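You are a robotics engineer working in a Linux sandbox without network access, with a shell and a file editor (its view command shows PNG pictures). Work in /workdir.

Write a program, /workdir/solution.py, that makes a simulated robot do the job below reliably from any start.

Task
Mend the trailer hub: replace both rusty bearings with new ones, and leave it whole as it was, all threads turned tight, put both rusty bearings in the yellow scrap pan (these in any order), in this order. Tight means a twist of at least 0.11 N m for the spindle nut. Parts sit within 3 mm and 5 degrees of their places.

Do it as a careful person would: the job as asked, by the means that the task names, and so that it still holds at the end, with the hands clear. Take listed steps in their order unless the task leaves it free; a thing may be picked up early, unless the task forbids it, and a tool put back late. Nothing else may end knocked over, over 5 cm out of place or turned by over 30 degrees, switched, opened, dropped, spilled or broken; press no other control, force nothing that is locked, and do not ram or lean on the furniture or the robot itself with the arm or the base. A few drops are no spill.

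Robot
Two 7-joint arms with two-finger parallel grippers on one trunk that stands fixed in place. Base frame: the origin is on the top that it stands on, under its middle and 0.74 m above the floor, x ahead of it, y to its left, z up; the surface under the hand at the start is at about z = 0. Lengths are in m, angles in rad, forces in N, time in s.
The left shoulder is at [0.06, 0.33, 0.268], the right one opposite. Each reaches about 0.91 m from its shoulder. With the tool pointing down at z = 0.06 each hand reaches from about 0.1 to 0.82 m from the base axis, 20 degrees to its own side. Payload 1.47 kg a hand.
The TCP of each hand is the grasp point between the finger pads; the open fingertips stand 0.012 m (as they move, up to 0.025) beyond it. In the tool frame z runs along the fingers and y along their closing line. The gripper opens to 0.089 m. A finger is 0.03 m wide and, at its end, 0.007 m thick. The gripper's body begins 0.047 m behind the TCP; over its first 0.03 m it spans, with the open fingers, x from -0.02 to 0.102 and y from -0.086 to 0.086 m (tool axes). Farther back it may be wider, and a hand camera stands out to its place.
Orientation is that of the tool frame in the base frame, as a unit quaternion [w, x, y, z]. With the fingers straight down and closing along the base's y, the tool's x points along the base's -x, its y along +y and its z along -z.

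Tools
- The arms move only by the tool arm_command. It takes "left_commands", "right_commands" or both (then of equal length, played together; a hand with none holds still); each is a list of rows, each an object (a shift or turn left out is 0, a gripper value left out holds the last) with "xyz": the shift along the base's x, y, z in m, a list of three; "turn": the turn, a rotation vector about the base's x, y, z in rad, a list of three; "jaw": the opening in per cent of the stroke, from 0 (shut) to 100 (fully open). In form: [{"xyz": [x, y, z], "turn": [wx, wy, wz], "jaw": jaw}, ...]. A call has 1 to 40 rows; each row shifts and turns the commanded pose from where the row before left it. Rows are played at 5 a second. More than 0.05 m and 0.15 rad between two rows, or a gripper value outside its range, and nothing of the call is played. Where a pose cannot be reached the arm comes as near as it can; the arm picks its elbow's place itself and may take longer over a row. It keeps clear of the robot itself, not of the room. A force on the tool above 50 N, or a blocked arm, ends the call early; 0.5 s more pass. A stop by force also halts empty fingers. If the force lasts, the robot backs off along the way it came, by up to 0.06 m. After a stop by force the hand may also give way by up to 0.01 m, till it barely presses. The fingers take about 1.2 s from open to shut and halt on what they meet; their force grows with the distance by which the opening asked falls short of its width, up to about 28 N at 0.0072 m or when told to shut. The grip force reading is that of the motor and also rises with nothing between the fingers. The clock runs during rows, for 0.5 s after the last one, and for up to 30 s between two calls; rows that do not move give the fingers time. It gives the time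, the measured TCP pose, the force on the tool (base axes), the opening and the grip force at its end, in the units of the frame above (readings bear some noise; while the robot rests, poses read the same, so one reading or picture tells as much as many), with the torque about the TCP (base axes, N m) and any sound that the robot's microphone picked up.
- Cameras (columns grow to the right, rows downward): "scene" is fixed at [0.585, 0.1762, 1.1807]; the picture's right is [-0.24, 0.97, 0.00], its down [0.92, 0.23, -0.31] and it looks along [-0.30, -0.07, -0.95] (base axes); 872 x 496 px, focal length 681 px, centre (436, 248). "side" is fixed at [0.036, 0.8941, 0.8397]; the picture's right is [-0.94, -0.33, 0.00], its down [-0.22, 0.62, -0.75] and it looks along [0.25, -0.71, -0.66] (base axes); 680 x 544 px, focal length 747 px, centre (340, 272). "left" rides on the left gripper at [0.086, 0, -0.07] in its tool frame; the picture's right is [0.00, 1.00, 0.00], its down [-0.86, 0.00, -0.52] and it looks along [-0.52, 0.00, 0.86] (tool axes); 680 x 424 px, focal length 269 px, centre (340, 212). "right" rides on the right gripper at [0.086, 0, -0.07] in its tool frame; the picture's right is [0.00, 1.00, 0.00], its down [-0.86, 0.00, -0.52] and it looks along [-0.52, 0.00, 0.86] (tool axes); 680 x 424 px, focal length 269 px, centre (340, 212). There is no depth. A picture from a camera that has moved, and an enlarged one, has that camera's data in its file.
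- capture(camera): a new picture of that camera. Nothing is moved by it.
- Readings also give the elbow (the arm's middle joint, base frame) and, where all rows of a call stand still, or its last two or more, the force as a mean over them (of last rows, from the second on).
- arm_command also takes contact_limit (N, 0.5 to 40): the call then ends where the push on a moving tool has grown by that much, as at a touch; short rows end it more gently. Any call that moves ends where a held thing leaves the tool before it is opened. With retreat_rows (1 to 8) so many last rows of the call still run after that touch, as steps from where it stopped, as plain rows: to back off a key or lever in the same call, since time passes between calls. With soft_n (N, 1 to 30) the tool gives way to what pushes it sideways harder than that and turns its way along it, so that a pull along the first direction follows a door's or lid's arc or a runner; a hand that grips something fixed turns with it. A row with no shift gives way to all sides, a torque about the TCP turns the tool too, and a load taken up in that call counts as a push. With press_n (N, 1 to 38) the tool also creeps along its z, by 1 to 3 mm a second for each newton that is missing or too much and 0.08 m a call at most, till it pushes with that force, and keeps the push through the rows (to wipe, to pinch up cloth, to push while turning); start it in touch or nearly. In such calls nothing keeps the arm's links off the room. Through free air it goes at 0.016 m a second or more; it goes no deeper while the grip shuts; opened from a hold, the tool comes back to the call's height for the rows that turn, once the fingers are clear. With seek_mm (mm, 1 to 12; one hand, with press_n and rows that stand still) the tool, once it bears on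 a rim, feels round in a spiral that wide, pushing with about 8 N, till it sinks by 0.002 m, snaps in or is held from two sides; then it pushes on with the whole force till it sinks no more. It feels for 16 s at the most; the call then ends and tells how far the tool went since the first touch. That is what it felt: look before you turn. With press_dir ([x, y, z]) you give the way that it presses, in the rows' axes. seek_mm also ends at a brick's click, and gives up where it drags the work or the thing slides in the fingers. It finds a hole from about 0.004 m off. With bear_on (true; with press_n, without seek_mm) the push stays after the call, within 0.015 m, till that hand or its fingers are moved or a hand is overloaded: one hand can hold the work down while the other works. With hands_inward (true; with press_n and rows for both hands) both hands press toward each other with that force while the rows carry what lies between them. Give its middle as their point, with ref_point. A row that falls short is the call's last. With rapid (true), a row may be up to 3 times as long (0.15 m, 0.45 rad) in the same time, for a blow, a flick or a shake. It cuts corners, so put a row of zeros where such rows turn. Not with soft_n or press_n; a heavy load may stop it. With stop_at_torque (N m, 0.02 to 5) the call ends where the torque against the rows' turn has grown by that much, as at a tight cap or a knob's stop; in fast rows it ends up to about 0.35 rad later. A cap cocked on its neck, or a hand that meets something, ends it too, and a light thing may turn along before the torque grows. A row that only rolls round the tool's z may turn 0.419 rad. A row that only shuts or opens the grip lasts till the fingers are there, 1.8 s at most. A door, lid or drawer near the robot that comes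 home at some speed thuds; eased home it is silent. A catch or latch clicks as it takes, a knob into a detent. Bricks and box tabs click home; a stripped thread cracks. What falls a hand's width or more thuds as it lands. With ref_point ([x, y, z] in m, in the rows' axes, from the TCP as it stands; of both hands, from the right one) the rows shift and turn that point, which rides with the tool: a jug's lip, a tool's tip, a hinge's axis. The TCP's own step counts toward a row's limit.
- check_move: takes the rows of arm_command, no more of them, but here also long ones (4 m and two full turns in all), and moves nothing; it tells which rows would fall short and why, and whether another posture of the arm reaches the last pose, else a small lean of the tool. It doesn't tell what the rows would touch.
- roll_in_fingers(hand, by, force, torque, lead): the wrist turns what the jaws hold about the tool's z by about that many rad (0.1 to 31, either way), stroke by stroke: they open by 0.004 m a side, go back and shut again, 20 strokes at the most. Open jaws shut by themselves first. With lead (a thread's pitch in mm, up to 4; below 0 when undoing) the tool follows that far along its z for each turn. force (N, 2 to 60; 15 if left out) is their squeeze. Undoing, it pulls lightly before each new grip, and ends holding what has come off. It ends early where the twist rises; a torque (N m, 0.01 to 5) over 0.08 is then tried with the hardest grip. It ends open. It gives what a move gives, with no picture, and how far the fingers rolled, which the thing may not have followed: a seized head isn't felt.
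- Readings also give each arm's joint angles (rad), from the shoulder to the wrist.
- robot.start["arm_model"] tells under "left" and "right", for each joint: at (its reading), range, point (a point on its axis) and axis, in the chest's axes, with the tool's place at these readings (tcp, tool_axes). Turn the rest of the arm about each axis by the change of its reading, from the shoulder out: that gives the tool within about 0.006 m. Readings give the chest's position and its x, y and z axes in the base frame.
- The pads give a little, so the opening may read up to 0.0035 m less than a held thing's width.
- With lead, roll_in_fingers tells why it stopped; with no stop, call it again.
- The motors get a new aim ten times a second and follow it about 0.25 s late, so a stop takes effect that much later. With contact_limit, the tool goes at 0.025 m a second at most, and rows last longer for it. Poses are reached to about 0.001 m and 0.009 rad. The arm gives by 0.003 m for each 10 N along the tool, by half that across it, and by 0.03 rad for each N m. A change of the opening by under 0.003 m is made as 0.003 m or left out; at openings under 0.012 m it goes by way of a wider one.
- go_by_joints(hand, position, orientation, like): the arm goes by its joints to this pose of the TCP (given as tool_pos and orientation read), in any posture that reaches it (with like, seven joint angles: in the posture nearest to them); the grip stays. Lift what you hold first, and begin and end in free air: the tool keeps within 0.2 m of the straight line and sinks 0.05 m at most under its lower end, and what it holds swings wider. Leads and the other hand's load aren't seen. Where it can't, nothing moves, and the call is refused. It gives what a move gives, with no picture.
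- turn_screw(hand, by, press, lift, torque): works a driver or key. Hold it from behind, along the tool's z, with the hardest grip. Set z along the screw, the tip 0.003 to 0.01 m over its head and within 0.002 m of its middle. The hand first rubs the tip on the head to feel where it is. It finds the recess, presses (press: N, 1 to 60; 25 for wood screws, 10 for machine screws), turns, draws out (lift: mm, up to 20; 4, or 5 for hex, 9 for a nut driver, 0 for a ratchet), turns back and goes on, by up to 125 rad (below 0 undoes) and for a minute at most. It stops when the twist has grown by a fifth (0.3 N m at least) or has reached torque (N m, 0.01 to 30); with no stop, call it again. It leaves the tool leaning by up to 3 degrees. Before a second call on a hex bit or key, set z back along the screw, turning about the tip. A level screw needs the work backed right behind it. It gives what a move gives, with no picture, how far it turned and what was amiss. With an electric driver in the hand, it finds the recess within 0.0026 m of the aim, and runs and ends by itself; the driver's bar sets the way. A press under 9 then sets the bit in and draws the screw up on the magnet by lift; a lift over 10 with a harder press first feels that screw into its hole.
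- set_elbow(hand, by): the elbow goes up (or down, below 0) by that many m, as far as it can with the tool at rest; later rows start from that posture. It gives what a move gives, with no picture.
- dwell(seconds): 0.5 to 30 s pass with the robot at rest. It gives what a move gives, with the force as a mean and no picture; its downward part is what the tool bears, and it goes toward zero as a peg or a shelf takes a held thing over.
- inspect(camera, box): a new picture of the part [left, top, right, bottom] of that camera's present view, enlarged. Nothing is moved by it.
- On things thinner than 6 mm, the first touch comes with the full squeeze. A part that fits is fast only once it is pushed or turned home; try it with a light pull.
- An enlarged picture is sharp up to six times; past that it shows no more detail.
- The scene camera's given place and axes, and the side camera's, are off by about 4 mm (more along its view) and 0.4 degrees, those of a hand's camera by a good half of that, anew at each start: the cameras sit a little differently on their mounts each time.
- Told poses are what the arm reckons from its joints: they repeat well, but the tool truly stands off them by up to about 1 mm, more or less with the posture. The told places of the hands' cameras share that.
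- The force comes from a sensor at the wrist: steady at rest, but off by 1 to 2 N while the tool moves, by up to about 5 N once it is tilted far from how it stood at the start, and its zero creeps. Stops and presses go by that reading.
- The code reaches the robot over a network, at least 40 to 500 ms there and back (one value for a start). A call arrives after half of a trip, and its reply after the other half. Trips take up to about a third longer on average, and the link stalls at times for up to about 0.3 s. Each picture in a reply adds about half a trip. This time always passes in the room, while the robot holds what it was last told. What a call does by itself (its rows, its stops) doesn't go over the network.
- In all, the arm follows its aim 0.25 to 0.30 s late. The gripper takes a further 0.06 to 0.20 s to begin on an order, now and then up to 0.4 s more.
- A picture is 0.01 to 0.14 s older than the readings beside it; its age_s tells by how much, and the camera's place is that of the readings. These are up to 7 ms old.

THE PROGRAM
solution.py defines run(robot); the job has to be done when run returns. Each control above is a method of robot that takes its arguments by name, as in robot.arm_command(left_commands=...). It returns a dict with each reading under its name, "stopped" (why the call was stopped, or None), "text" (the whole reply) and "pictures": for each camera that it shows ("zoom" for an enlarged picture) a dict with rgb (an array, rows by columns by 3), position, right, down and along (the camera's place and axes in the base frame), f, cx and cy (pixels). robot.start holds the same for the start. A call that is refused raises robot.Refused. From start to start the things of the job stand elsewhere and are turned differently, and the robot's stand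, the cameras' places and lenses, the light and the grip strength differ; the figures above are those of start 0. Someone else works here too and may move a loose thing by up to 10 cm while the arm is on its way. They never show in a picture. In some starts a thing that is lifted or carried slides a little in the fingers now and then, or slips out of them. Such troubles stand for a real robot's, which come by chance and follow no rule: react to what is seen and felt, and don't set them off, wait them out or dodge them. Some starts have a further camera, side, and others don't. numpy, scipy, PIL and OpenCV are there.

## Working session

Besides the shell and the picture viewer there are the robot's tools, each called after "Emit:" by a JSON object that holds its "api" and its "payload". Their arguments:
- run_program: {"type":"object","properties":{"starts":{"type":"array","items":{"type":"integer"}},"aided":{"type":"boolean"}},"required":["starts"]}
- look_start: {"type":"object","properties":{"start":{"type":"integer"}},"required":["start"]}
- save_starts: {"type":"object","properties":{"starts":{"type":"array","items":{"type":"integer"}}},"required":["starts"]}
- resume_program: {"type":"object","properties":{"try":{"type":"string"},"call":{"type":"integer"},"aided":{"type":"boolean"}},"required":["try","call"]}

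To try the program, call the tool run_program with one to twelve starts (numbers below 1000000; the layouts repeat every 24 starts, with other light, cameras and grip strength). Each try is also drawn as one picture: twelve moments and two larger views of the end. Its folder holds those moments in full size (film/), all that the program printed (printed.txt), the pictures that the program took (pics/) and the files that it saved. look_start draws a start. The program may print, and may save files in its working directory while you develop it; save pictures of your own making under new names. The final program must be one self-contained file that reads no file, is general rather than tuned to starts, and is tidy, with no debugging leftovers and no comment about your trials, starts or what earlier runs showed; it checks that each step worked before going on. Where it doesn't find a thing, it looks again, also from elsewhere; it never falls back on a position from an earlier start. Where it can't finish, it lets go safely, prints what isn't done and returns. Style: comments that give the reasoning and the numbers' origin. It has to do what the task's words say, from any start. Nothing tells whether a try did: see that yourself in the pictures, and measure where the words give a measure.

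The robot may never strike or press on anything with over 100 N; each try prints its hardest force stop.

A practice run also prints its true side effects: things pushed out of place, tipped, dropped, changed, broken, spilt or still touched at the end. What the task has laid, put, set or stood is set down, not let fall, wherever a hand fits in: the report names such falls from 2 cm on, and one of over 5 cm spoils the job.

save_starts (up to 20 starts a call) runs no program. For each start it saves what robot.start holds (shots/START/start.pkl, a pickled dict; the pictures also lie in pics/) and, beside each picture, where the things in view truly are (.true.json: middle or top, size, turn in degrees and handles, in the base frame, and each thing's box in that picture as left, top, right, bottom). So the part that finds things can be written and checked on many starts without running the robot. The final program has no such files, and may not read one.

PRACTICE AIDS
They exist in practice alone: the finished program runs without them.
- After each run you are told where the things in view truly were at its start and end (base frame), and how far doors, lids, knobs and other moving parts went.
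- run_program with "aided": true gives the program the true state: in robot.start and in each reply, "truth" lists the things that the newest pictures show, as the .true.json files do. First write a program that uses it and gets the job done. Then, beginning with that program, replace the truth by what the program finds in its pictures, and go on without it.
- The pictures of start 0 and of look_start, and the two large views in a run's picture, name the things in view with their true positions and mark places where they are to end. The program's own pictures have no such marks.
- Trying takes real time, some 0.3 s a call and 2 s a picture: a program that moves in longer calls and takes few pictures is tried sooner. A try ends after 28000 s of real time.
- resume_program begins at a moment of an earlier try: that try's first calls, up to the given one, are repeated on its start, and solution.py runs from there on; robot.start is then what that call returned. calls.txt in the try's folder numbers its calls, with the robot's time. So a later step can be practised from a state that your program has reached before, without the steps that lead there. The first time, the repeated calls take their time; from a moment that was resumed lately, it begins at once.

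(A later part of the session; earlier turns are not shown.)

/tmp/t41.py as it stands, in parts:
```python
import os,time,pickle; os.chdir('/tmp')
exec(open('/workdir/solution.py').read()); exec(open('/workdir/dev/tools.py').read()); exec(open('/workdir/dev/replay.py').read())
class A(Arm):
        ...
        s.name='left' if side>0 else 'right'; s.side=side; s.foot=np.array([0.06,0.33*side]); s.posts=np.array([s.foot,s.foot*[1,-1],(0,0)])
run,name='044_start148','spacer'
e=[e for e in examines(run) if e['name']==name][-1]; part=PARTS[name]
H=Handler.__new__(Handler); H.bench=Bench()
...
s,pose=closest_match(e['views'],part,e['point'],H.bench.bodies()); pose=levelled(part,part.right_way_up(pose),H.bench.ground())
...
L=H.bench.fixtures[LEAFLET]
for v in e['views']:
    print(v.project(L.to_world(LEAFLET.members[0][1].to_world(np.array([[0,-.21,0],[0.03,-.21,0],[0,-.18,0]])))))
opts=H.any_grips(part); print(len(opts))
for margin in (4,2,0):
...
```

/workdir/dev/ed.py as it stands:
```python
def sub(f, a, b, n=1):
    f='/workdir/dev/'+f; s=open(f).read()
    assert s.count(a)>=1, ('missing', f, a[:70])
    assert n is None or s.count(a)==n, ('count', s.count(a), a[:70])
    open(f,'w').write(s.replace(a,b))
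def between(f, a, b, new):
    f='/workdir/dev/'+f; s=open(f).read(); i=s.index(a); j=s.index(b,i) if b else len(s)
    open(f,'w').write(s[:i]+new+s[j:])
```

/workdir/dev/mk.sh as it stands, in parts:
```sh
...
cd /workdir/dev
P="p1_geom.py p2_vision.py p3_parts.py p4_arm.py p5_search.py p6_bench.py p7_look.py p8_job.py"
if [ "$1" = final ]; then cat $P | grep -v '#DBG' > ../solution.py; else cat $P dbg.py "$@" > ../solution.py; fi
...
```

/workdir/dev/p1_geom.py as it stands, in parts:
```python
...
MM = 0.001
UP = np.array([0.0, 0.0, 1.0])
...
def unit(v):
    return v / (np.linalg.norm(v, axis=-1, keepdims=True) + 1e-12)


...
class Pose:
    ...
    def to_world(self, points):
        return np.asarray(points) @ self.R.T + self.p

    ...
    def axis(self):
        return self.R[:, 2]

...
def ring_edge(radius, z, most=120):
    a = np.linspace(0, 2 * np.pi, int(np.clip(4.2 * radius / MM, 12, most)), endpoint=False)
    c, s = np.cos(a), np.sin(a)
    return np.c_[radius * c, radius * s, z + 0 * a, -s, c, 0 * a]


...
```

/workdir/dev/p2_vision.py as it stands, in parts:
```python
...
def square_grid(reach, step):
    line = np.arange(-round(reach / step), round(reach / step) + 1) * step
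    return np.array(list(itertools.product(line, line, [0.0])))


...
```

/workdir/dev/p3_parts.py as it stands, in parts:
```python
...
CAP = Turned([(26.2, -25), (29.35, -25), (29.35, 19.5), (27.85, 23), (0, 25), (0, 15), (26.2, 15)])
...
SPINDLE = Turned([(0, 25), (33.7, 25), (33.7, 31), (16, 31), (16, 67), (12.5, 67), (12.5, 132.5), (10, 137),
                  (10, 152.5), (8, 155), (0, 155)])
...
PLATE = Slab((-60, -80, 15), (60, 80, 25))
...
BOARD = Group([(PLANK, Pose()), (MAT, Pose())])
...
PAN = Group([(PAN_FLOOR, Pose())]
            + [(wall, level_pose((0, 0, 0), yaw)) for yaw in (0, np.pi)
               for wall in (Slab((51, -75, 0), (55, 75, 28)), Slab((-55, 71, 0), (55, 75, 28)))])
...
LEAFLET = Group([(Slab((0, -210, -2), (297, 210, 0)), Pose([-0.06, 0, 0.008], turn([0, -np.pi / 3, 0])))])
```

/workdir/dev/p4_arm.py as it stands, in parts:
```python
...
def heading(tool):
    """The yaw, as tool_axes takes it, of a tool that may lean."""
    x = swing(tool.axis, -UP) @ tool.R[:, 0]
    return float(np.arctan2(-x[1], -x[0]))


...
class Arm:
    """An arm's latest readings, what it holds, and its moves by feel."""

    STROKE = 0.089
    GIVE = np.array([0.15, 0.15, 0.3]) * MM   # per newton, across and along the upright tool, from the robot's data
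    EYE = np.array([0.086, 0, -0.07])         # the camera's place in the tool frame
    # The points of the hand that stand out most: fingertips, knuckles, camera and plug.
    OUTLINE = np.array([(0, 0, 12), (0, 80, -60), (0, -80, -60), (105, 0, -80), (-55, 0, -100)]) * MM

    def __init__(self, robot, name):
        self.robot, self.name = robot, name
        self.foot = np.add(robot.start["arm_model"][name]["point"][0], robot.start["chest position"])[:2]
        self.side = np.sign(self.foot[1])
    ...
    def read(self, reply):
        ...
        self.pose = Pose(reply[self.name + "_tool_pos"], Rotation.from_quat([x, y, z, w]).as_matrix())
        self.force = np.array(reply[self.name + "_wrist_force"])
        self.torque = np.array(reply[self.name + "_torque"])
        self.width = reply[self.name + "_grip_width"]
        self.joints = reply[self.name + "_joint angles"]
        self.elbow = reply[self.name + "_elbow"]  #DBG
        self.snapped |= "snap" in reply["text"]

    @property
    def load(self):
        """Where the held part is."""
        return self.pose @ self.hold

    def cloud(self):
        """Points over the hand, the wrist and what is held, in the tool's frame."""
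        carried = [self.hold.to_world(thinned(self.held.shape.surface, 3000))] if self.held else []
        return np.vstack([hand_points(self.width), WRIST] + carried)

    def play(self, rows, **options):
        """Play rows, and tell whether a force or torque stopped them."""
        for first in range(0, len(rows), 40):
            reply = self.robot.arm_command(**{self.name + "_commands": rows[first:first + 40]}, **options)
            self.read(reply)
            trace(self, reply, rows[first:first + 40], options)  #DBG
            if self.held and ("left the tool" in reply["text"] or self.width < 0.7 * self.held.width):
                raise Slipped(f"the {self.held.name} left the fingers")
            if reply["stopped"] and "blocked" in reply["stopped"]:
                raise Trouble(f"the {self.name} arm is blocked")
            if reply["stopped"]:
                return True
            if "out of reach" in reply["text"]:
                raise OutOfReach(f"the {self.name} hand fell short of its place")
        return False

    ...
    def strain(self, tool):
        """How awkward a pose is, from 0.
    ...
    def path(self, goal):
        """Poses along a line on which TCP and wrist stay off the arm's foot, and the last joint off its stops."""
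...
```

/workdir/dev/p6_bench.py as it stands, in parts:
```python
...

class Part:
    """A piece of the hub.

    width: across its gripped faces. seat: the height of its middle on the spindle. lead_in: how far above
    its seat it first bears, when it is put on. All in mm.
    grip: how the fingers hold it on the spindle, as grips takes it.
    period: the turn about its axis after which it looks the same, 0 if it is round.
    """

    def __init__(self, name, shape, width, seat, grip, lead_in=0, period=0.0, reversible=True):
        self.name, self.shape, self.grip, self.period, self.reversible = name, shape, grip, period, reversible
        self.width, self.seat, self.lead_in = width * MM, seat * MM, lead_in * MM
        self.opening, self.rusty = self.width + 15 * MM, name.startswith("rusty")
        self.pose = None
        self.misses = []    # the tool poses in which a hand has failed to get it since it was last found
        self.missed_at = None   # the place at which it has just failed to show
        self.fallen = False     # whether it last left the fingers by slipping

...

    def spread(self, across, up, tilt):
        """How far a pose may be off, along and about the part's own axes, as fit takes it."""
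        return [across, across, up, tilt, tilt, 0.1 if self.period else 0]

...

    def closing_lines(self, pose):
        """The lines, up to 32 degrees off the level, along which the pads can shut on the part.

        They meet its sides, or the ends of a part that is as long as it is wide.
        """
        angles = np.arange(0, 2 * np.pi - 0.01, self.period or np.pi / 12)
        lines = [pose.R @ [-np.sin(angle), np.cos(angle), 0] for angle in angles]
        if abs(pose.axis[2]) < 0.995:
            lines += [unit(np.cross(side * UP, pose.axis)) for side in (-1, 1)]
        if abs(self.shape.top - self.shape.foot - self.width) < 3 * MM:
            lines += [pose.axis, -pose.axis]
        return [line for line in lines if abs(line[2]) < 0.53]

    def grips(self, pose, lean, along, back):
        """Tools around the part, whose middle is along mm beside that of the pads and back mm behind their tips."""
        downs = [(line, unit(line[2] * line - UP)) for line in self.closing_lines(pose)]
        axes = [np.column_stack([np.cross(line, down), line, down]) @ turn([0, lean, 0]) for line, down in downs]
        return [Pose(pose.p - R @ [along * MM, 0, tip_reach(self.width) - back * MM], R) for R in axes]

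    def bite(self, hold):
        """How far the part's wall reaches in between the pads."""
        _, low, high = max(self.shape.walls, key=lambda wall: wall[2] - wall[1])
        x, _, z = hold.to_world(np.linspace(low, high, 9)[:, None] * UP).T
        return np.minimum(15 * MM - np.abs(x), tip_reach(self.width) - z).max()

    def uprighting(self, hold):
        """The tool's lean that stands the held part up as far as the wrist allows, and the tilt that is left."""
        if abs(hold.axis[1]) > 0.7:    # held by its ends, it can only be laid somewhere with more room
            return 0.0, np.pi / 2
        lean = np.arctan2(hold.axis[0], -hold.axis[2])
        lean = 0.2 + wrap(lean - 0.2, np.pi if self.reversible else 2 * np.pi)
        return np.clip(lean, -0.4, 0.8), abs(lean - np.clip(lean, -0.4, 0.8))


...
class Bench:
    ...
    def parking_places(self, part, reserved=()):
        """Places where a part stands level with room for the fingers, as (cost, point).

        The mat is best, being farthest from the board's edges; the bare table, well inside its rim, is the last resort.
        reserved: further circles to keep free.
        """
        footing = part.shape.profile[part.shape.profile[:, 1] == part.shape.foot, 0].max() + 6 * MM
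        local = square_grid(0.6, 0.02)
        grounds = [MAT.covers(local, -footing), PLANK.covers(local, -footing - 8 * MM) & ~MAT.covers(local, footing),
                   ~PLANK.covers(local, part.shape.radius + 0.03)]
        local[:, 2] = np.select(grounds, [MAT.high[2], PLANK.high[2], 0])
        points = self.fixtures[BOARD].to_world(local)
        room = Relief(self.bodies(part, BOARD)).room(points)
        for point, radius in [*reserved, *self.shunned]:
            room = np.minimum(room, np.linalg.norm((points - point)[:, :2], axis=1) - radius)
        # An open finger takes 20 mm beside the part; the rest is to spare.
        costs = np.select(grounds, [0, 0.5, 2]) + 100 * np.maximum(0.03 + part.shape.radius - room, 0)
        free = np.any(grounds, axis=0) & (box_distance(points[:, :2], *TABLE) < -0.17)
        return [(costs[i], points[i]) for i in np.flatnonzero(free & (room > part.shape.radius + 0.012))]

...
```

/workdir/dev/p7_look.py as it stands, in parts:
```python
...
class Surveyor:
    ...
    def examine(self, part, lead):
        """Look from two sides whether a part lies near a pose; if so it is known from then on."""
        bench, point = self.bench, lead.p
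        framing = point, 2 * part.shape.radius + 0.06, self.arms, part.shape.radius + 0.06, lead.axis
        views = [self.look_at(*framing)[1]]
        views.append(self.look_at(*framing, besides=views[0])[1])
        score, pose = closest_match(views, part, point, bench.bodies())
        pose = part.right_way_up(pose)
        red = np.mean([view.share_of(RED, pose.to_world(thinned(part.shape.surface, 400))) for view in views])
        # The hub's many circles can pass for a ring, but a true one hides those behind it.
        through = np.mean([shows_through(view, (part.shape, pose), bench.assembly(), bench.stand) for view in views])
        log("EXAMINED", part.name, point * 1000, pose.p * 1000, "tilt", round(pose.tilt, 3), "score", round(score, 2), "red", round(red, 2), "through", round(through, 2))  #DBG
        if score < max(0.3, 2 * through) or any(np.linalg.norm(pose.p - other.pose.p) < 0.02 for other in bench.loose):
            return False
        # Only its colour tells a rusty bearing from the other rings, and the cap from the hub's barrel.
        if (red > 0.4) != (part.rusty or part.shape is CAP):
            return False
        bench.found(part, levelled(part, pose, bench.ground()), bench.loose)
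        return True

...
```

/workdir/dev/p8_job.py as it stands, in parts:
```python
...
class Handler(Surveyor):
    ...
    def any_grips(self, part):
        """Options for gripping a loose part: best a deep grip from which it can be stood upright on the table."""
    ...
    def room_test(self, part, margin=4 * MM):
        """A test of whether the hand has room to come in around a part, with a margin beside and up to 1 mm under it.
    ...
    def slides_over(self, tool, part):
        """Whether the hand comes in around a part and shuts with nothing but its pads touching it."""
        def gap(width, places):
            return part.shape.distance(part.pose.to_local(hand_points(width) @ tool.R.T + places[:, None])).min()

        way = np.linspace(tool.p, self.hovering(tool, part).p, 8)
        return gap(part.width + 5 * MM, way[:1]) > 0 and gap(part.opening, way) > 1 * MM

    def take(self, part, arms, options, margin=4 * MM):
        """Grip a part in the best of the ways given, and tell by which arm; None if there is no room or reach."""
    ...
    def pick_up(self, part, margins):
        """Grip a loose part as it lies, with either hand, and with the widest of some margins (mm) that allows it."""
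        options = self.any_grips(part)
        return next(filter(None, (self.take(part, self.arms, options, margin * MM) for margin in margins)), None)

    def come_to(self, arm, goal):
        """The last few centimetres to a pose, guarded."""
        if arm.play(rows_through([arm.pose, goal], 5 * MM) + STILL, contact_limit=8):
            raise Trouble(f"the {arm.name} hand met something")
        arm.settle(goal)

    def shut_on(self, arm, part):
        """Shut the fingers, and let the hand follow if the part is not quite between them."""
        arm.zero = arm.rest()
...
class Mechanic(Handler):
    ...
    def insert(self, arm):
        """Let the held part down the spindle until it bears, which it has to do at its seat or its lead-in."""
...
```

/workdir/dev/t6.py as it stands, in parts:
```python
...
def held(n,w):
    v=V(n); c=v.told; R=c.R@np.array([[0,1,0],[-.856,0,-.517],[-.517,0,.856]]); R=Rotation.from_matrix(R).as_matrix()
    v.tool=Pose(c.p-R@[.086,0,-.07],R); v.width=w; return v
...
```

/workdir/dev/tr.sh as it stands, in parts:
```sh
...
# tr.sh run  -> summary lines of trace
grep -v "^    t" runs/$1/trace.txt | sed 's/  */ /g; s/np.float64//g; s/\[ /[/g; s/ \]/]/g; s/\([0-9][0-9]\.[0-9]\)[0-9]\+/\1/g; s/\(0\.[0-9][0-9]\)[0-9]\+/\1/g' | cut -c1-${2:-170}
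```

```bash
cd /workdir; python3 - <<'E'
import sys; sys.path.insert(0,'/workdir/dev')
from ed import *
sub('p7_look.py','if (red > 0.4) != (part.rusty or part.shape is CAP):','if (red > 0.5) != (part.rusty or part.shape is CAP):')
sub('p6_bench.py','''    width: across its gripped faces. seat: the height of its middle on the spindle. lead_in: how far above
    its seat it first bears, when it is put on. All in mm.''','''    across: the width between its sides. seat: the height of its middle on the spindle. lead_in: how far above
    its seat it first bears, when it is put on. All in mm.''')
sub('p6_bench.py','''    def __init__(self, name, shape, width, seat, grip, lead_in=0, period=0.0, reversible=True):
        self.name, self.shape, self.grip, self.period, self.reversible = name, shape, grip, period, reversible
        self.width, self.seat, self.lead_in = width * MM, seat * MM, lead_in * MM
        self.opening, self.rusty = self.width + 15 * MM, name.startswith("rusty")
        self.pose = None
''','''    def __init__(self, name, shape, across, seat, grip, lead_in=0, period=0.0, reversible=True):
        self.name, self.shape, self.grip, self.period, self.reversible = name, shape, grip, period, reversible
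        self.across, self.seat, self.lead_in = across * MM, seat * MM, lead_in * MM
        self.rusty = name.startswith("rusty")
        self.footing = shape.profile[shape.profile[:, 1] == shape.foot, 0]    # the radii of the face it stands on
        self.pose = None
        self.by_ends = False    # whether it is to be gripped by its ends while it lies on its side
''')
sub('p6_bench.py','''    def spread(self, across, up, tilt):''','''    @property
    def width(self):
        """Between the faces by which it is gripped."""
        return self.shape.top - self.shape.foot if self.by_ends and on_side(self.pose) else self.across

    @property
    def opening(self):
        return self.width + 15 * MM

    def spread(self, across, up, tilt):''')
between('p6_bench.py','    def closing_lines(self, pose):','    def grips(self, pose','''    def closing_lines(self, pose):
        """The lines along which the pads can shut on the part; those on its sides are up to 32 degrees off level."""
        if self.by_ends and on_side(pose):
            return [pose.axis, -pose.axis]
        angles = np.arange(0, 2 * np.pi - 0.01, self.period or np.pi / 12)
        lines = [pose.R @ [-np.sin(angle), np.cos(angle), 0] for angle in angles]
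        if abs(pose.axis[2]) < 0.995:
            lines += [unit(np.cross(side * UP, pose.axis)) for side in (-1, 1)]
        return [line for line in lines if abs(line[2]) < 0.53]

''')
sub('p6_bench.py','''        """How far the part's wall reaches in between the pads."""
        _, low, high = max(self.shape.walls, key=lambda wall: wall[2] - wall[1])
        x, _, z = hold.to_world(np.linspace(low, high, 9)[:, None] * UP).T
''','''        """How far the part's wall, or the rim of its ends, reaches in between the pads."""
        _, low, high = max(self.shape.walls, key=lambda wall: wall[2] - wall[1])
        line = ring_edge(self.footing.mean(), 0)[:, :3] if self.by_ends else np.linspace(low, high, 9)[:, None] * UP
        x, _, z = hold.to_world(line).T
''')
sub('p6_bench.py','''        if abs(hold.axis[1]) > 0.7:    # held by its ends, it can only be laid somewhere with more room''','''        if abs(hold.axis[1]) > 0.7:    # held by its ends, it can only be laid somewhere with more room''')
sub('p6_bench.py','''        footing = part.shape.profile[part.shape.profile[:, 1] == part.shape.foot, 0].max() + 6 * MM
        local = square_grid(0.6, 0.02)
''','''        footing, local = part.footing.max() + 6 * MM, square_grid(0.6, 0.02)
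''')
sub('p6_bench.py','''class Part:
''','''def on_side(pose):
    """Whether an axis is within 37 degrees of level, as that of a tipped hub body still is."""
    return abs(pose.axis[2]) < 0.6


class Part:
''')
sub('p8_job.py','''        """Grip a loose part as it lies, with either hand, and with the widest of some margins (mm) that allows it."""
        options = self.any_grips(part)
        return next(filter(None, (self.take(part, self.arms, options, margin * MM) for margin in margins)), None)
''','''        """Grip a loose part as it lies, with either hand, and with the widest of some margins (mm) that allows it.

        A grip on its ends is the last resort: it gets a part out of a tight spot, but can't stand it up.
        """
        for part.by_ends in (False, True) if on_side(part.pose) else (False,):
            options = self.any_grips(part)
            for margin in margins:
                arm = self.take(part, self.arms, options, margin * MM)
                if arm:
                    return arm
        return None
''')
sub('p4_arm.py','''            if self.held and ("left the tool" in reply["text"] or self.width < 0.7 * self.held.width):''','''            if self.held and ("left the tool" in reply["text"] or self.width + self.PADS < 0.8 * self.held.width):''')
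sub('p4_arm.py','''    STROKE = 0.089
''','''    STROKE, PADS = 0.089, 3.5 * MM            # the widest opening, and by how much the pads give
''')
E
grep -n "def ring_edge" -A8 dev/p1_geom.py; grep -n "class Nut" -A22 dev/p1_geom.py; grep -n "def choose" -A8 dev/p7_look.py | head -3; dev/mk.sh drop3.py; cat > /tmp/t51.py <<'E'
exec(open('/tmp/t41.py').read().split("opts=H.any_grips")[0].replace("run,name='044_start148','spacer'","import sys; run,name=sys.argv[1:3]").replace("for v in e['views']:","for v in []:"))
for k,v in e['others']:
    if k not in (BOARD,PLATE,PAN,LEAFLET,SPINDLE):
        q=Part('x',k,30,0,None); q.pose=v; H.bench.loose.append(q)
for part.by_ends in (False,True):
  opts=H.any_grips(part); print(len(opts))
  for margin in (4,2,0):
    f=H.room_test(part,margin*MM)
    ok=[(c,T) for c,T in opts if f(T)]; ok2=[o for o in ok if H.slides_over(o[1],part)]
    print(margin,len(ok),len(ok2),[(round(c,2),T.p,round(heading(T),2),round(np.pi-T.tilt,2),round(A(1).strain(T),2),round(A(-1).strain(T),2)) for c,T in sorted(ok2,key=lambda o:o[0]+min(A(1).strain(o[1]),A(-1).strain(o[1])))[:2]])
E
for a in "044_start148 spacer" "044_start144 spindle_nut" "044_start149 hub_body"; do set -- $a; python3 /tmp/t51.py $1 "${2/_/ }" 2>&1 | sed 's/np.float64//g;s/array//g' | cut -c1-220; done
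```

```text
127:def ring_edge(radius, z, most=120):
128-    a = np.linspace(0, 2 * np.pi, int(np.clip(4.2 * radius / MM, 12, most)), endpoint=False)
129-    c, s = np.cos(a), np.sin(a)
130-    return np.c_[radius * c, radius * s, z + 0 * a, -s, c, 0 * a]
131-
132-
133-def wall_edges(radius, low, high, eye):
134-    """The two lines in which a cylinder's wall turns away from the eye."""
135-    if np.hypot(*eye[:2]) < 1.05 * radius:
178:class Nut(Turned):
179-    """A hexagon with a bore; two of its flats face along y."""
180-
181-    def __init__(self, flats, height, bore):
182-        r, h = flats / 2, height / 2
183-        super().__init__([(bore / 2, -h), (r * 1.155, -h), (r * 1.155, h), (bore / 2, h)])
184-        a = np.arange(6) * np.pi / 3
185-        self.apothem, self.normals = r * MM, np.c_[-np.sin(a), np.cos(a), 0 * a]
186-        ends = [np.c_[self.radius * np.cos(a), self.radius * np.sin(a), z + 0 * a] for z in (self.foot, self.top)]
187-        self.surface = self.surface[self.distance(self.surface) < 0.5 * MM]
188-        self.rims = np.vstack([ring_edge(bore / 2 * MM, z) for z in (self.foot, self.top)]
189-                              + [loop_edge(end) for end in ends] + [line_edge(*pair) for pair in zip(*ends)])
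190-
191-    def distance(self, points):
192-        return np.maximum(super().distance(points), (points @ self.normals.T).max(axis=-1) - self.apothem)
193-
194-    def edges(self, eye):
195-        return self.rims
196-
197-
198-class Hub(Turned):
199-    """The hub body: turned, with four wheel studs on its flange, at 45 degrees to its x axis."""
200-
81:    def choose(self, arms, options, fits=lambda tool: True):
82-        """The (arm, tool) that costs least, among options (cost, tool) that fit and are in reach; None if none is."""
83-        ranked = []
2205 /workdir/solution.py
0.6347542405128479 [0.4056 0.2015 0.0163] 1.538771358595519 1.6019665662412317
2232
4 0 0 []
2 0 0 []
0 0 0 []
578
4 0 0 []
2 2 2 [(6.71, ([0.3857, 0.2   , 0.0437]), 0.03, 0.03, (7.04), (1.5)), (7.11, ([0.3857, 0.1998, 0.0487]), 0.03, 0.03, (7.03), (1.5))]
0 18 18 [(6.31, ([0.3931, 0.2001, 0.0462]), -3.12, 0.4, (0.43), (0.98)), (6.15, ([0.3952, 0.2003, 0.0423]), -3.12, 0.6, (0.8), (0.99))]
0.7794589996337891 [0.2438 0.2407 0.0296] 1.567617312446664 -2.6984932598600757
774
4 0 0 []
2 0 0 []
0 2 2 [((3.4), ([0.2403, 0.241 , 0.0534]), 3.05, 0.4, (3.09), (5.91)), ((3.53), ([0.2403, 0.241 , 0.0534]), -0.09, 0.4, (6.78), (5.97))]
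564
4 167 167 [(4.95, ([0.2439, 0.2407, 0.0456]), 1.48, 0.0, (0.6), (13.72)), (5.19, ([0.2433, 0.2333, 0.0471]), -1.66, 0.4, (0.91), (0.47))]
2 177 177 [(4.95, ([0.2439, 0.2407, 0.0456]), 1.48, 0.0, (0.6), (13.72)), (5.15, ([0.2443, 0.2458, 0.0458]), 1.48, 0.4, (0.48), (11.32))]
0 195 195 [(4.71, ([0.2439, 0.2407, 0.0426]), 1.48, 0.0, (0.6), (13.72)), (4.95, ([0.2434, 0.2347, 0.0426]), 1.48, 0.0, (0.53), (13.49))]
0.3687147796154022 [0.2646 0.0936 0.0536] 2.1877248409230052 1.765071504829628
690
4 596 6 [((4.37), ([0.2571, 0.1139, 0.0498]), 1.91, 0.61, (2.09), (7.0)), ((3.17), ([0.2571, 0.1139, 0.0498]), -1.23, 0.61, (6.53), (3.46))]
2 604 6 [((4.37), ([0.2571, 0.1139, 0.0498]), 1.91, 0.61, (2.09), (7.0)), ((3.17), ([0.2571, 0.1139, 0.0498]), -1.23, 0.61, (6.53), (3.46))]
0 616 8 [((4.36), ([0.2581, 0.1142, 0.0498]), 1.87, 0.6, (1.46), (6.75)), ((4.6), ([0.2576, 0.1158, 0.0523]), 1.87, 0.6, (1.49), (6.86))]
588
4 466 418 [(4.95, ([0.2673, 0.1017, 0.0633]), -2.97, 0.72, (0.75), (1.72)), (4.95, ([0.2697, 0.1016, 0.0623]), -3.04, 0.83, (0.85), (2.09))]
2 476 428 [(4.95, ([0.2673, 0.1017, 0.0633]), -2.97, 0.72, (0.75), (1.72)), (4.95, ([0.2697, 0.1016, 0.0623]), -3.04, 0.83, (0.85), (2.09))]
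0 488 440 [(4.95, ([0.2673, 0.1017, 0.0633]), -2.97, 0.72, (0.75), (1.72)), (4.95, ([0.2697, 0.1016, 0.0623]), -3.04, 0.83, (0.85), (2.09))]
```

Emit:
{"api": "run_program", "payload": {"starts": [144,145,148,149,154,155,156,157], "aided": true}}

```text
start 144: the program ran to its end; ended at 4511 s after 1522 calls; force stops 0; side effects: wj dust cap on the floor; picture: runs/045_start144/film.png
truly, at the start (base frame, m): new blue bearing middle [0.226, 0.197, 0.026], turned -138.0 degrees; new blue bearing middle [0.308, -0.186, 0.024], turned 92.0 degrees; hub body middle [0.24, 0.35, 0.1], turned -90.0 degrees; dust cap middle [0.24, 0.35, 0.144], turned -90.0 degrees; yellow scrap pan inside top [0.54, -0.17, 0.004], turned -90.0 degrees; hub leaflet middle [0.546, 0.211, 0.133], turned -100.0 degrees; hub board middle [0.28, 0.1, 0.009], turned -90.0 degrees
truly, at the end (base frame, m): new blue bearing middle [0.226, 0.197, 0.026], turned -139.0 degrees; new blue bearing middle [0.308, -0.186, 0.024], turned 92.0 degrees; hub body middle [0.24, 0.351, 0.1], turned -90.0 degrees; thrust washer middle [0.24, 0.35, 0.14], turned -90.0 degrees; spindle nut middle [0.24, 0.35, 0.151], turned -90.0 degrees; dust cap middle [2.738, 4.674, -0.71], turned -113.0 degrees; rusty bearing middle [0.24, 0.35, 0.128], turned -90.0 degrees; yellow scrap pan inside top [0.54, -0.17, 0.004], turned -90.0 degrees
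truly, parts that move: charger switch turns from 0 (shut) to 50 (open) degrees: -0 at the start, -0 to -0 on the way, -0 at the end
Trouble: dropped on purpose.
Trouble: the dust cap is not to be found.
Trouble: the dust cap is not to be found.
Trouble: the dust cap is not to be found.
Trouble: the dust cap is not to be found.
Giving up: time.
Not done: taking the dust cap off; taking the spindle nut off; taking the washer off; taking the rusty outer bearing off; taking the hub body off; taking the spacer off; taking the rusty inner bearing off; fitting the new inner bearing; fitting the spacer; fitting the hub body; fitting the new outer bearing; fitting the washer; fitting the spindle nut; fitting the dust cap; putting the rusty inner bearing in the pan; putting the rusty outer bearing in the pan; a last look at the pan, with the hands drawn back

start 145: the program ran to its end; ended at 4511 s after 1769 calls; force stops 0; side effects: wj washer on the floor; picture: runs/045_start145/film.png
truly, at the start (base frame, m): new blue bearing middle [0.254, -0.175, 0.024], turned 45.0 degrees; new blue bearing middle [0.246, -0.062, 0.026], turned 108.0 degrees; hub body middle [0.24, 0.25, 0.1], turned -90.0 degrees; dust cap middle [0.24, 0.25, 0.144], turned -90.0 degrees; yellow scrap pan inside top [0.54, -0.27, 0.004], turned -90.0 degrees; hub leaflet middle [0.532, 0.238, 0.133], turned -82.0 degrees; axle stand middle [0.24, 0.25, 0.085], turned -90.0 degrees
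truly, at the end (base frame, m): new blue bearing middle [0.239, 0.25, 0.128], turned 90.0 degrees; brass spacer middle [0.24, 0.25, 0.102], turned -47.0 degrees; hub body middle [0.239, 0.25, 0.1], turned -90.0 degrees; thrust washer middle [-0.771, 5.345, -0.722], turned -100.0 degrees; spindle nut middle [0.338, 0.097, 0.025], turned -146.0 degrees; dust cap middle [0.338, 0.017, 0.042], turned -86.0 degrees; rusty bearing middle [0.34, -0.262, 0.024], turned -90.0 degrees; rusty bearing middle [0.337, 0.157, 0.024], turned -93.0 degrees; yellow scrap pan inside top [0.54, -0.27, 0.004], turned -90.0 degrees
truly, parts that move: charger switch turns from 0 (shut) to 50 (open) degrees: -0 at the start, -0 to -0 on the way, -0 at the end
Trouble: the washer left the fingers.
Trouble: dropped on purpose.
Trouble: dropped on purpose.
Trouble: the spacer left the fingers.
Trouble: dropped on purpose.
Trouble: no hand gets at the washer.
Trouble: the washer is not to be found.
Trouble: it found no way there; nothing moved.
Trouble: the washer is not to be found.
Giving up: time.
Not done: fitting the washer; fitting the spindle nut; fitting the dust cap; putting the rusty inner bearing in the pan; putting the rusty outer bearing in the pan; a last look at the pan, with the hands drawn back

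start 148: the program ran to its end; ended at 1126 s after 603 calls; force stops 0; side effects: none; picture: runs/045_start148/film.png
truly, at the start (base frame, m): new blue bearing middle [0.324, -0.109, 0.026], turned 103.0 degrees; new blue bearing middle [0.16, -0.278, 0.018], turned 17.0 degrees; hub body middle [0.24, 0.25, 0.1], turned -90.0 degrees; dust cap middle [0.24, 0.25, 0.144], turned -90.0 degrees; yellow scrap pan inside top [0.54, -0.27, 0.004], turned -90.0 degrees; axle stand middle [0.24, 0.25, 0.085], turned -90.0 degrees; hub leaflet middle [0.514, 0.078, 0.133], turned -88.0 degrees; hub board middle [0.28, 0.0, 0.009], turned -90.0 degrees
truly, at the end (base frame, m): new blue bearing middle [0.24, 0.249, 0.076], turned 5.0 degrees; new blue bearing middle [0.158, -0.277, 0.018], turned 18.0 degrees; brass spacer middle [0.24, 0.249, 0.102], turned -104.0 degrees; hub body middle [0.239, 0.249, 0.1], turned -90.0 degrees; thrust washer middle [0.22, -0.099, 0.02], turned -89.0 degrees; spindle nut middle [0.34, 0.1, 0.025], turned 55.0 degrees; dust cap middle [0.284, -0.007, 0.042], turned -86.0 degrees; rusty bearing middle [0.34, -0.18, 0.024], turned -89.0 degrees; rusty bearing middle [0.26, -0.181, 0.024], turned -119.0 degrees; yellow scrap pan inside top [0.54, -0.27, 0.004], turned -90.0 degrees
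Trouble: dropped on purpose.
Trouble: the right hand fell short of its place.
Trouble: the right hand fell short of its place.
Trouble: the right hand fell short of its place.
Trouble: the right hand fell short of its place.
Trouble: the right hand fell short of its place.
Trouble: the right hand fell short of its place.
Trouble: the right hand fell short of its place.
Trouble: there is no room to put the new outer bearing down.
Giving up: there is no room to put the new outer bearing down.
Not done: fitting the new outer bearing; fitting the washer; fitting the spindle nut; fitting the dust cap; putting the rusty inner bearing in the pan; putting the rusty outer bearing in the pan; a last look at the pan, with the hands drawn back

start 149: the program ran to its end; ended at 1786 s after 960 calls; force stops 0; side effects: none; picture: runs/045_start149/film.png
truly, at the start (base frame, m): new blue bearing middle [0.162, -0.064, 0.02], turned 101.0 degrees; new blue bearing middle [0.259, -0.083, 0.026], turned 110.0 degrees; hub body middle [0.24, 0.25, 0.1], turned -90.0 degrees; dust cap middle [0.24, 0.25, 0.144], turned -90.0 degrees; yellow scrap pan inside top [0.54, -0.27, 0.004], turned -90.0 degrees; hub board middle [0.28, 0.0, 0.009], turned -90.0 degrees; axle stand middle [0.24, 0.25, 0.085], turned -90.0 degrees; hub leaflet middle [0.548, 0.173, 0.133], turned -103.0 degrees
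truly, at the end (base frame, m): new blue bearing middle [0.241, 0.25, 0.076], turned 45.0 degrees; new blue bearing middle [0.24, 0.25, 0.128], turned 138.0 degrees; hub body middle [0.241, 0.25, 0.1], turned -90.0 degrees; thrust washer middle [0.24, 0.25, 0.14], turned 174.0 degrees; spindle nut middle [0.24, 0.25, 0.151], turned 70.0 degrees; dust cap middle [0.241, 0.25, 0.144], turned -75.0 degrees; rusty bearing middle [0.541, -0.245, 0.013], turned -105.0 degrees; rusty bearing middle [0.54, -0.301, 0.013], turned 90.0 degrees; yellow scrap pan inside top [0.54, -0.27, 0.004], turned -90.0 degrees
Trouble: dropped on purpose.
Trouble: dropped on purpose.
Trouble: dropped on purpose.
Trouble: dropped on purpose.
The hub is mended and both rusty bearings are in the pan.

start 154: the program ran to its end; ended at 1804 s after 984 calls; force stops 0; side effects: none; picture: runs/045_start154/film.png
truly, at the start (base frame, m): new blue bearing middle [0.305, -0.317, 0.024], turned 161.0 degrees; new blue bearing middle [0.333, -0.143, 0.026], turned 137.0 degrees; hub body middle [0.24, 0.25, 0.1], turned -90.0 degrees; dust cap middle [0.24, 0.25, 0.144], turned -90.0 degrees; yellow scrap pan inside top [0.54, -0.27, 0.004], turned -90.0 degrees; hub leaflet middle [0.513, 0.175, 0.133], turned -90.0 degrees; axle stand middle [0.24, 0.25, 0.085], turned -90.0 degrees; hub board middle [0.28, 0.0, 0.009], turned -90.0 degrees
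truly, at the end (base frame, m): new blue bearing middle [0.24, 0.25, 0.128], turned -168.0 degrees; new blue bearing middle [0.24, 0.25, 0.076], turned 150.0 degrees; hub body middle [0.24, 0.25, 0.1], turned -91.0 degrees; thrust washer middle [0.24, 0.25, 0.14], turned 72.0 degrees; spindle nut middle [0.24, 0.25, 0.151], turned 76.0 degrees; dust cap middle [0.24, 0.25, 0.144], turned -59.0 degrees; rusty bearing middle [0.541, -0.293, 0.013], turned -165.0 degrees; rusty bearing middle [0.541, -0.237, 0.013], turned 164.0 degrees; yellow scrap pan inside top [0.54, -0.27, 0.004], turned -90.0 degrees
Trouble: dropped on purpose.
Trouble: dropped on purpose.
Trouble: dropped on purpose.
Trouble: dropped on purpose.
Trouble: the new outer bearing is not where it was.
Trouble: no hand gets at the spindle nut.
The hub is mended and both rusty bearings are in the pan.

start 155: the program ran to its end; ended at 2013 s after 1086 calls; force stops 0; side effects: none; picture: runs/045_start155/film.png
truly, at the start (base frame, m): new blue bearing middle [0.254, -0.128, 0.026], turned -29.0 degrees; new blue bearing middle [0.16, -0.234, 0.019], turned 76.0 degrees; hub body middle [0.24, 0.25, 0.1], turned -90.0 degrees; dust cap middle [0.24, 0.25, 0.144], turned -90.0 degrees; yellow scrap pan inside top [0.54, -0.27, 0.004], turned -90.0 degrees; axle stand middle [0.24, 0.25, 0.085], turned -90.0 degrees; hub leaflet middle [0.559, 0.22, 0.133], turned -97.0 degrees; hub board middle [0.28, 0.0, 0.009], turned -90.0 degrees
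truly, at the end (base frame, m): new blue bearing middle [0.241, 0.249, 0.076], turned -30.0 degrees; new blue bearing middle [0.24, 0.25, 0.128], turned 73.0 degrees; hub body middle [0.24, 0.249, 0.1], turned -91.0 degrees; thrust washer middle [0.24, 0.249, 0.14], turned -169.0 degrees; spindle nut middle [0.24, 0.25, 0.151], turned -63.0 degrees; dust cap middle [0.24, 0.249, 0.144], turned -75.0 degrees; rusty bearing middle [0.543, -0.295, 0.013], turned -152.0 degrees; rusty bearing middle [0.541, -0.246, 0.013], turned -90.0 degrees; yellow scrap pan inside top [0.54, -0.27, 0.004], turned -90.0 degrees
Trouble: dropped on purpose.
Trouble: dropped on purpose.
Trouble: the spacer is not where it was.
Trouble: dropped on purpose.
Trouble: dropped on purpose.
The hub is mended and both rusty bearings are in the pan.

start 156: the program ran to its end; ended at 2135 s after 1072 calls; force stops 0; side effects: none; picture: runs/045_start156/film.png
truly, at the start (base frame, m): new blue bearing middle [0.218, 0.105, 0.026], turned 163.0 degrees; new blue bearing middle [0.293, -0.225, 0.024], turned -112.0 degrees; hub body middle [0.24, 0.25, 0.1], turned -90.0 degrees; dust cap middle [0.24, 0.25, 0.144], turned -90.0 degrees; yellow scrap pan inside top [0.54, -0.27, 0.004], turned -90.0 degrees; hub leaflet middle [0.517, 0.112, 0.133], turned -89.0 degrees; axle stand middle [0.24, 0.25, 0.085], turned -90.0 degrees; hub board middle [0.28, 0.0, 0.009], turned -90.0 degrees
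truly, at the end (base frame, m): new blue bearing middle [0.238, 0.25, 0.076], turned 58.0 degrees; new blue bearing middle [0.238, 0.25, 0.128], turned -82.0 degrees; hub body middle [0.238, 0.25, 0.1], turned 179.0 degrees; thrust washer middle [0.238, 0.25, 0.14], turned -45.0 degrees; spindle nut middle [0.239, 0.25, 0.151], turned -176.0 degrees; dust cap middle [0.238, 0.25, 0.144], turned -60.0 degrees; rusty bearing middle [0.54, -0.294, 0.013], turned -87.0 degrees; rusty bearing middle [0.541, -0.244, 0.013], turned -68.0 degrees; yellow scrap pan inside top [0.54, -0.27, 0.004], turned -90.0 degrees
Trouble: dropped on purpose.
Trouble: dropped on purpose.
Trouble: dropped on purpose.
Trouble: dropped on purpose.
Trouble: the new outer bearing left the fingers.
The hub is mended and both rusty bearings are in the pan.

start 157: the program ran to its end; ended at 2522 s after 1280 calls; force stops 0; side effects: none; picture: runs/045_start157/film.png
truly, at the start (base frame, m): new blue bearing middle [0.239, -0.261, 0.024], turned -80.0 degrees; new blue bearing middle [0.218, -0.335, 0.024], turned -42.0 degrees; hub body middle [0.24, 0.25, 0.1], turned -90.0 degrees; dust cap middle [0.24, 0.25, 0.144], turned -90.0 degrees; yellow scrap pan inside top [0.54, -0.27, 0.004], turned -90.0 degrees; hub board middle [0.28, 0.0, 0.009], turned -90.0 degrees; axle stand middle [0.24, 0.25, 0.085], turned -90.0 degrees; yellow scrap pan middle [0.54, -0.27, 0.014], turned -90.0 degrees; hub leaflet middle [0.573, 0.257, 0.133], turned -89.0 degrees
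truly, at the end (base frame, m): new blue bearing middle [0.24, 0.249, 0.076], turned -80.0 degrees; new blue bearing middle [0.24, 0.25, 0.128], turned -142.0 degrees; hub body middle [0.24, 0.25, 0.1], turned -87.0 degrees; thrust washer middle [0.24, 0.249, 0.14], turned -43.0 degrees; spindle nut middle [0.24, 0.25, 0.151], turned 128.0 degrees; dust cap middle [0.24, 0.25, 0.144], turned -74.0 degrees; rusty bearing middle [0.541, -0.292, 0.013], turned -136.0 degrees; rusty bearing middle [0.54, -0.236, 0.013], turned -74.0 degrees; yellow scrap pan inside top [0.54, -0.27, 0.004], turned -90.0 degrees
Trouble: dropped on purpose.
Trouble: dropped on purpose.
Trouble: dropped on purpose.
Trouble: dropped on purpose.
Trouble: the new outer bearing is not where it was.
Trouble: the washer does not go down to its seat.
The hub is mended and both rusty bearings are in the pan.
```

```bash
cd /workdir; grep -n "STEP fitting the new outer" runs/045_start148/trace.txt; awk '/STEP fitting the new outer/{f=1} f' runs/045_start148/trace.txt | sed 's/  */ /g' | cut -c1-330 | head -60
```

```text
584:STEP fitting the new outer bearing
STEP fitting the new outer bearing
 t1040/1286 l n4 d[-0.1 -0.2 0. ] w-0.01 -> [240. 248.6 200.3] hd2.71 F[ 0.3 -0.5 0.4] T-0.03 w73.6 j[-0.1 -1.1 0.4 2.9 0.4 1.4 -0.4] 
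STAND [239.842 248.568] 0.52 [('hub body', np.float64(100.0), 0.01, 0.72)]
 ABSENT new outer bearing 0.39 0.57
 check left [ 0.164 -0.27 0.038] 0.34 0.66 left hand would fall short: row 26, 27, 28, 29, 30 (row 26: the arm would meet the other arm; short by 0.021 m and 0.105 rad; another posture of the arm reaches the last pose)
 check left [ 0.164 -0.269 0.039] 0.34 0.66 left hand would fall short: row 26, 27, 28, 29, 30 (row 26: the arm would meet the other arm; short by 0.021 m and 0.105 rad; another posture of the arm reaches the last pose)
 check left [ 0.158 -0.272 0.038] 0.34 0.66 left hand would fall short: row 25, 26, 27, 28, 29, 30 (row 25: the arm would meet the other arm; short by 0.011 m and 0.052 rad; another posture of the arm reaches the last pose)
 check left [ 0.16 -0.271 0.041] 0.34 0.66 left hand would fall short: row 25, 26, 27, 28, 29, 30 (row 25: the arm would meet the other arm; short by 0.011 m and 0.052 rad; another posture of the arm reaches the last pose)
 check left [ 0.16 -0.276 0.034] 0.15 0.79 left hand would fall short: row 27, 28, 29, 30 (row 27: the arm would meet the other arm; short by 0.02 m and 0.105 rad; another posture of the arm reaches the last pose)
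 check left [ 0.157 -0.276 0.034] 0.17 0.62 left hand would fall short: row 24, 25, 26, 27, 28, 29, 30 (row 24: the arm would meet the other arm; short by 0.008 m and 0.035 rad; no clear posture reaches the last pose from here; it does with the tool turned by [-0.209, -0.017, 0.14] rad about the base ax
 check left [ 0.166 -0.274 0.041] 0.15 0.79 left hand would fall short: row 28, 29 (row 28: the arm would meet the other arm; short by 0.01 m and 0.052 rad; another posture of the arm reaches the last pose)
 check left [ 0.161 -0.278 0.034] 0.0 0.78 left hand would fall short: row 26, 27, 28, 29, 30 (row 26: the arm would meet the other arm; short by 0.02 m and 0.105 rad; no clear posture reaches the last pose from here; it does with the tool turned by [-0.192, 0.0, 0.192] rad about the base axes)
 check left [ 0.163 -0.278 0.037] 0.0 0.78 left hand would fall short: row 26, 27, 28, 29, 30 (row 26: the arm would meet the other arm; short by 0.02 m and 0.105 rad; no clear posture reaches the last pose from here; it does with the tool turned by [-0.192, 0.0, 0.192] rad about the base axes)
 check left [ 0.165 -0.278 0.039] 0.0 0.78 left hand would fall short: row 26, 27, 28, 29, 30 (row 26: the arm would meet the other arm; short by 0.01 m and 0.052 rad; no clear posture reaches the last pose from here; it does with the tool turned by [-0.192, 0.0, 0.192] rad about the base axes)
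 t1051/1302 l n25 d[140. 351.4 199.7] w0.43 -> [380.2 600.9 400.2] hd-3.14 F[ 0.8 -1. 0.6] T-0.03 w73.6 j[-0.6 -0.2 -0.1 1.7 -0. 1.6 -0.7] 
 CHOSE right [ 0.157 -0.276 0.034] yaw -2.98 tilt 0.62 cost 4.02
 t1058/1306 r n28 d[-195. 336.3 -277.9] w0.16 -> [ 184.1 -262.3 122.3] hd-2.97 F[ 1.9 -0.8 0.1] T-0.16 w88.9 j[-0. -0.5 0.5 2.8 0.2 1.4 0.1] 
 t1061/1308 r n11 d[ 0.4 -1.5 -30.8] w0.00 [8] -> [ 184.2 -263.6 91.6] hd-2.97 F[ 2. -0.8 0.3] T-0.15 w88.9 j[-0. -0.4 0.5 2.8 0.2 1.3 0.1] 
 t1062/1309 r n1 d[0 0 0] w0.00 56.0 -> [ 184.1 -263.5 91.7] hd-2.97 F[ 2.1 -0.9 0.3] T-0.15 w55.9 j[-0. -0.4 0.5 2.8 0.2 1.3 0.1] 
CONFIRM new outer bearing [ 159.765 -277.13 18.464] [-0.382 1.224 0.102] 0.57
 t1065/1311 r n5 d[ 0.1 0.9 -15.1] w-0.00 [8] -> [ 184.7 -262.6 76.3] hd-2.97 F[ 2.1 -0.8 0.2] T-0.15 w55.9 j[-0. -0.3 0.5 2.8 0.2 1.2 0.1] 
 t1066/1311 r n1 d[-0.3 -0. 0.2] w-0.00 [10] -> [ 183.6 -262.7 77.3] hd-2.97 F[ 2. -0.8 0.1] T-0.16 w55.9 j[-0. -0.3 0.5 2.8 0.2 1.2 0.1] 
 t1066/1312 r n1 d[ 0.3 0. -0.3] w-0.00 [10] -> [ 184.7 -262.5 76.8] hd-2.98 F[ 1.9 -1.1 0.4] T-0.17 w55.9 j[-0. -0.3 0.5 2.8 0.2 1.2 0.2] 
 t1067/1312 r n1 d[-0.3 -0.1 -0.1] w0.00 [10] -> [ 184.6 -262.5 76.3] hd-2.98 F[ 1.9 -0.8 0.2] T-0.14 w55.9 j[-0. -0.3 0.5 2.8 0.2 1.2 0.2] 
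 t1072/1315 r n18 d[-27.7 -12.8 -42.1] w0.00 [6] -> [ 158.8 -274.2 38.2] hd-2.98 F[ 1.8 -0.9 0.3] T-0.15 w55.9 j[-0. -0.3 0.5 3. 0.2 1. 0.2] 
 t1073/1316 r n3 d[0 0 0] w0.00 -> [ 158.9 -274.1 38.2] hd-2.98 F[ 1.7 -0.8 0.3] T-0.14 w55.9 j[-0. -0.3 0.5 3. 0.2 1. 0.2] 
 t1075/1319 r n1 d[0 0 0] w0.00 0.0 -> [ 159. -274.1 38.2] hd-2.98 F[ 1.8 -0.8 0.5] T-0.14 w40.8 j[-0. -0.3 0.5 3. 0.2 1. 0.2] 
 t1076/1321 r n3 d[0 0 0] w0.00 -> [ 159. -274.1 38.2] hd-2.98 F[ 1.7 -0.8 0.4] T-0.14 w40.8 j[-0. -0.3 0.5 3. 0.2 1. 0.2] 
 check right [ 0.296 -0.101 0.057] -2.98 0.4 right hand would fall short: row 1 (row 1: the arm would meet the robot's body; short by 0.086 m and 0.0 rad; another posture of the arm reaches the last pose)
 CHOSE right [ 0.296 -0.101 0.057] yaw -2.98 tilt 0.4 cost 1.0
 ELBOW right [ 0.159 -0.274 0.038] [ 0.028 -0.302 0.563] [-0.023 -0.262 0.548 2.95 0.18 1.047 0.162]
 t1079/1325 r n20 d[137.2 172.6 89. ] w-0.03 -> [ 159. -274.2 39.2] hd-2.98 F[ 1.6 -0.8 0.4] T-0.14 w40.8 j[-0. -0.3 0.5 3. 0.2 1.1 0.2] ["right hand out of reach, approached as far as the arm can: row 1 (row 1: the arm would meet the robot's body; short by 0.014 m and 0.0 rad)"]
TROUBLE the right hand fell short of its place
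 TRUTH new blue bearing (0.158, -0.278, 0.019) 18.0 34
 check right [ 0.339 -0.064 0.057] -1.93 0.4 right hand would fall short: row 1 (row 1: the arm would meet the robot's body; short by 0.087 m and 0.0 rad; another posture of the arm reaches the last pose)
 CHOSE right [ 0.339 -0.064 0.057] yaw -1.93 tilt 0.4 cost 2.51
 ELBOW right [ 0.159 -0.274 0.039] [ 0.027 -0.302 0.562] [-0.021 -0.267 0.546 2.95 0.182 1.051 0.161]
 t1082/1329 r n22 d[179.7 209.6 88. ] w1.01 -> [ 159. -274.1 39.2] hd-2.98 F[ 1.6 -0.8 0.3] T-0.13 w40.8 j[-0. -0.3 0.5 3. 0.2 1.1 0.2] ["right hand out of reach, approached as far as the arm can: row 1 (row 1: the arm would meet the robot's body; short by 0.014 m and 0.0 rad)"]
TROUBLE the right hand fell short of its place
 check right [ 0.297 -0.241 0.055] -2.98 0.4 right hand would fall short: row 1 (row 1: the arm would meet the robot's body; short by 0.087 m and 0.0 rad; another posture of the arm reaches the last pose)
 CHOSE right [ 0.297 -0.241 0.055] yaw -2.98 tilt 0.4 cost 2.59
 ELBOW right [ 0.159 -0.274 0.039] [ 0.027 -0.302 0.562] [-0.021 -0.267 0.546 2.95 0.182 1.051 0.161]
 t1086/1333 r n16 d[137.7 32.6 88. ] w-0.03 -> [ 159. -274.1 39.2] hd-2.98 F[ 1.7 -0.8 0.4] T-0.14 w40.8 j[-0. -0.3 0.5 3. 0.2 1.1 0.2] ["right hand out of reach, approached as far as the arm can: row 1 (row 1: the arm would meet the robot's body; short by 0.014 m and 0.0 rad)"]
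TROUBLE the right hand fell short of its place
 check right [0.337 0.162 0.055] 2.26 0.4 right hand would fall short: row 1 (row 1: the arm would meet the robot's body; short by 0.087 m and 0.0 rad; another posture of the arm reaches the last pose)
 CHOSE right [0.337 0.162 0.055] yaw 2.26 tilt 0.4 cost 2.99
 ELBOW right [ 0.159 -0.274 0.039] [ 0.027 -0.302 0.562] [-0.021 -0.267 0.546 2.95 0.182 1.051 0.161]
 t1089/1338 r n32 d[177.7 436.6 88. ] w-1.06 -> [ 159. -274.1 39.2] hd-2.98 F[ 1.6 -0.8 0.4] T-0.13 w40.8 j[-0. -0.3 0.5 3. 0.2 1.1 0.2] ["right hand out of reach, approached as far as the arm can: row 1 (row 1: the arm would meet the robot's body; short by 0.014 m and 0.0 rad)"]
TROUBLE the right hand fell short of its place
 check right [0.337 0.222 0.055] 2.26 0.4 right hand would fall short: row 1 (row 1: the arm would meet the robot's body; short by 0.087 m and 0.0 rad; another posture of the arm reaches the last pose)
 CHOSE right [0.337 0.222 0.055] yaw 2.26 tilt 0.4 cost 3.84
 ELBOW right [ 0.159 -0.274 0.039] [ 0.027 -0.302 0.562] [-0.021 -0.267 0.546 2.95 0.182 1.051 0.161]
 t1093/1344 r n35 d[177.5 496.6 88. ] w-1.06 -> [ 159. -274.1 39.2] hd-2.98 F[ 1.6 -0.8 0.2] T-0.13 w40.8 j[-0. -0.3 0.5 3. 0.2 1.1 0.2] ["right hand out of reach, approached as far as the arm can: row 1 (row 1: the arm would meet the robot's body; short by 0.014 m and 0.0 rad)"]
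TROUBLE the right hand fell short of its place
 check right [ 0.317 -0.301 0.055] -2.98 0.4 right hand would fall short: row 1 (row 1: the arm would meet the robot's body; short by 0.087 m and 0.0 rad; another posture of the arm reaches the last pose)
 CHOSE right [ 0.317 -0.301 0.055] yaw -2.98 tilt 0.4 cost 4.33
 ELBOW right [ 0.159 -0.274 0.039] [ 0.027 -0.302 0.562] [-0.021 -0.267 0.546 2.95 0.182 1.051 0.161]
 t1096/1351 r n17 d[158. -27.2 88. ] w-0.03 -> [ 159. -274.2 39.2] hd-2.98 F[ 1.6 -0.7 0.3] T-0.13 w40.8 j[-0. -0.3 0.5 3. 0.2 1.1 0.2] ["right hand out of reach, approached as far as the arm can: row 1 (row 1: the arm would meet the robot's body; short by 0.014 m and 0.0 rad)"]
TROUBLE the right hand fell short of its place
 check right [0.336 0.277 0.055] -2.45 0.4 right hand would fall short: row 1, 28, 29, 30, 31 (row 1: the arm would meet the robot's body; short by 0.087 m and 0.0 rad; no clear posture reaches the last pose from here; it does with the tool turned by [0.506, -0.07, -0.14] rad about the base axes)
```

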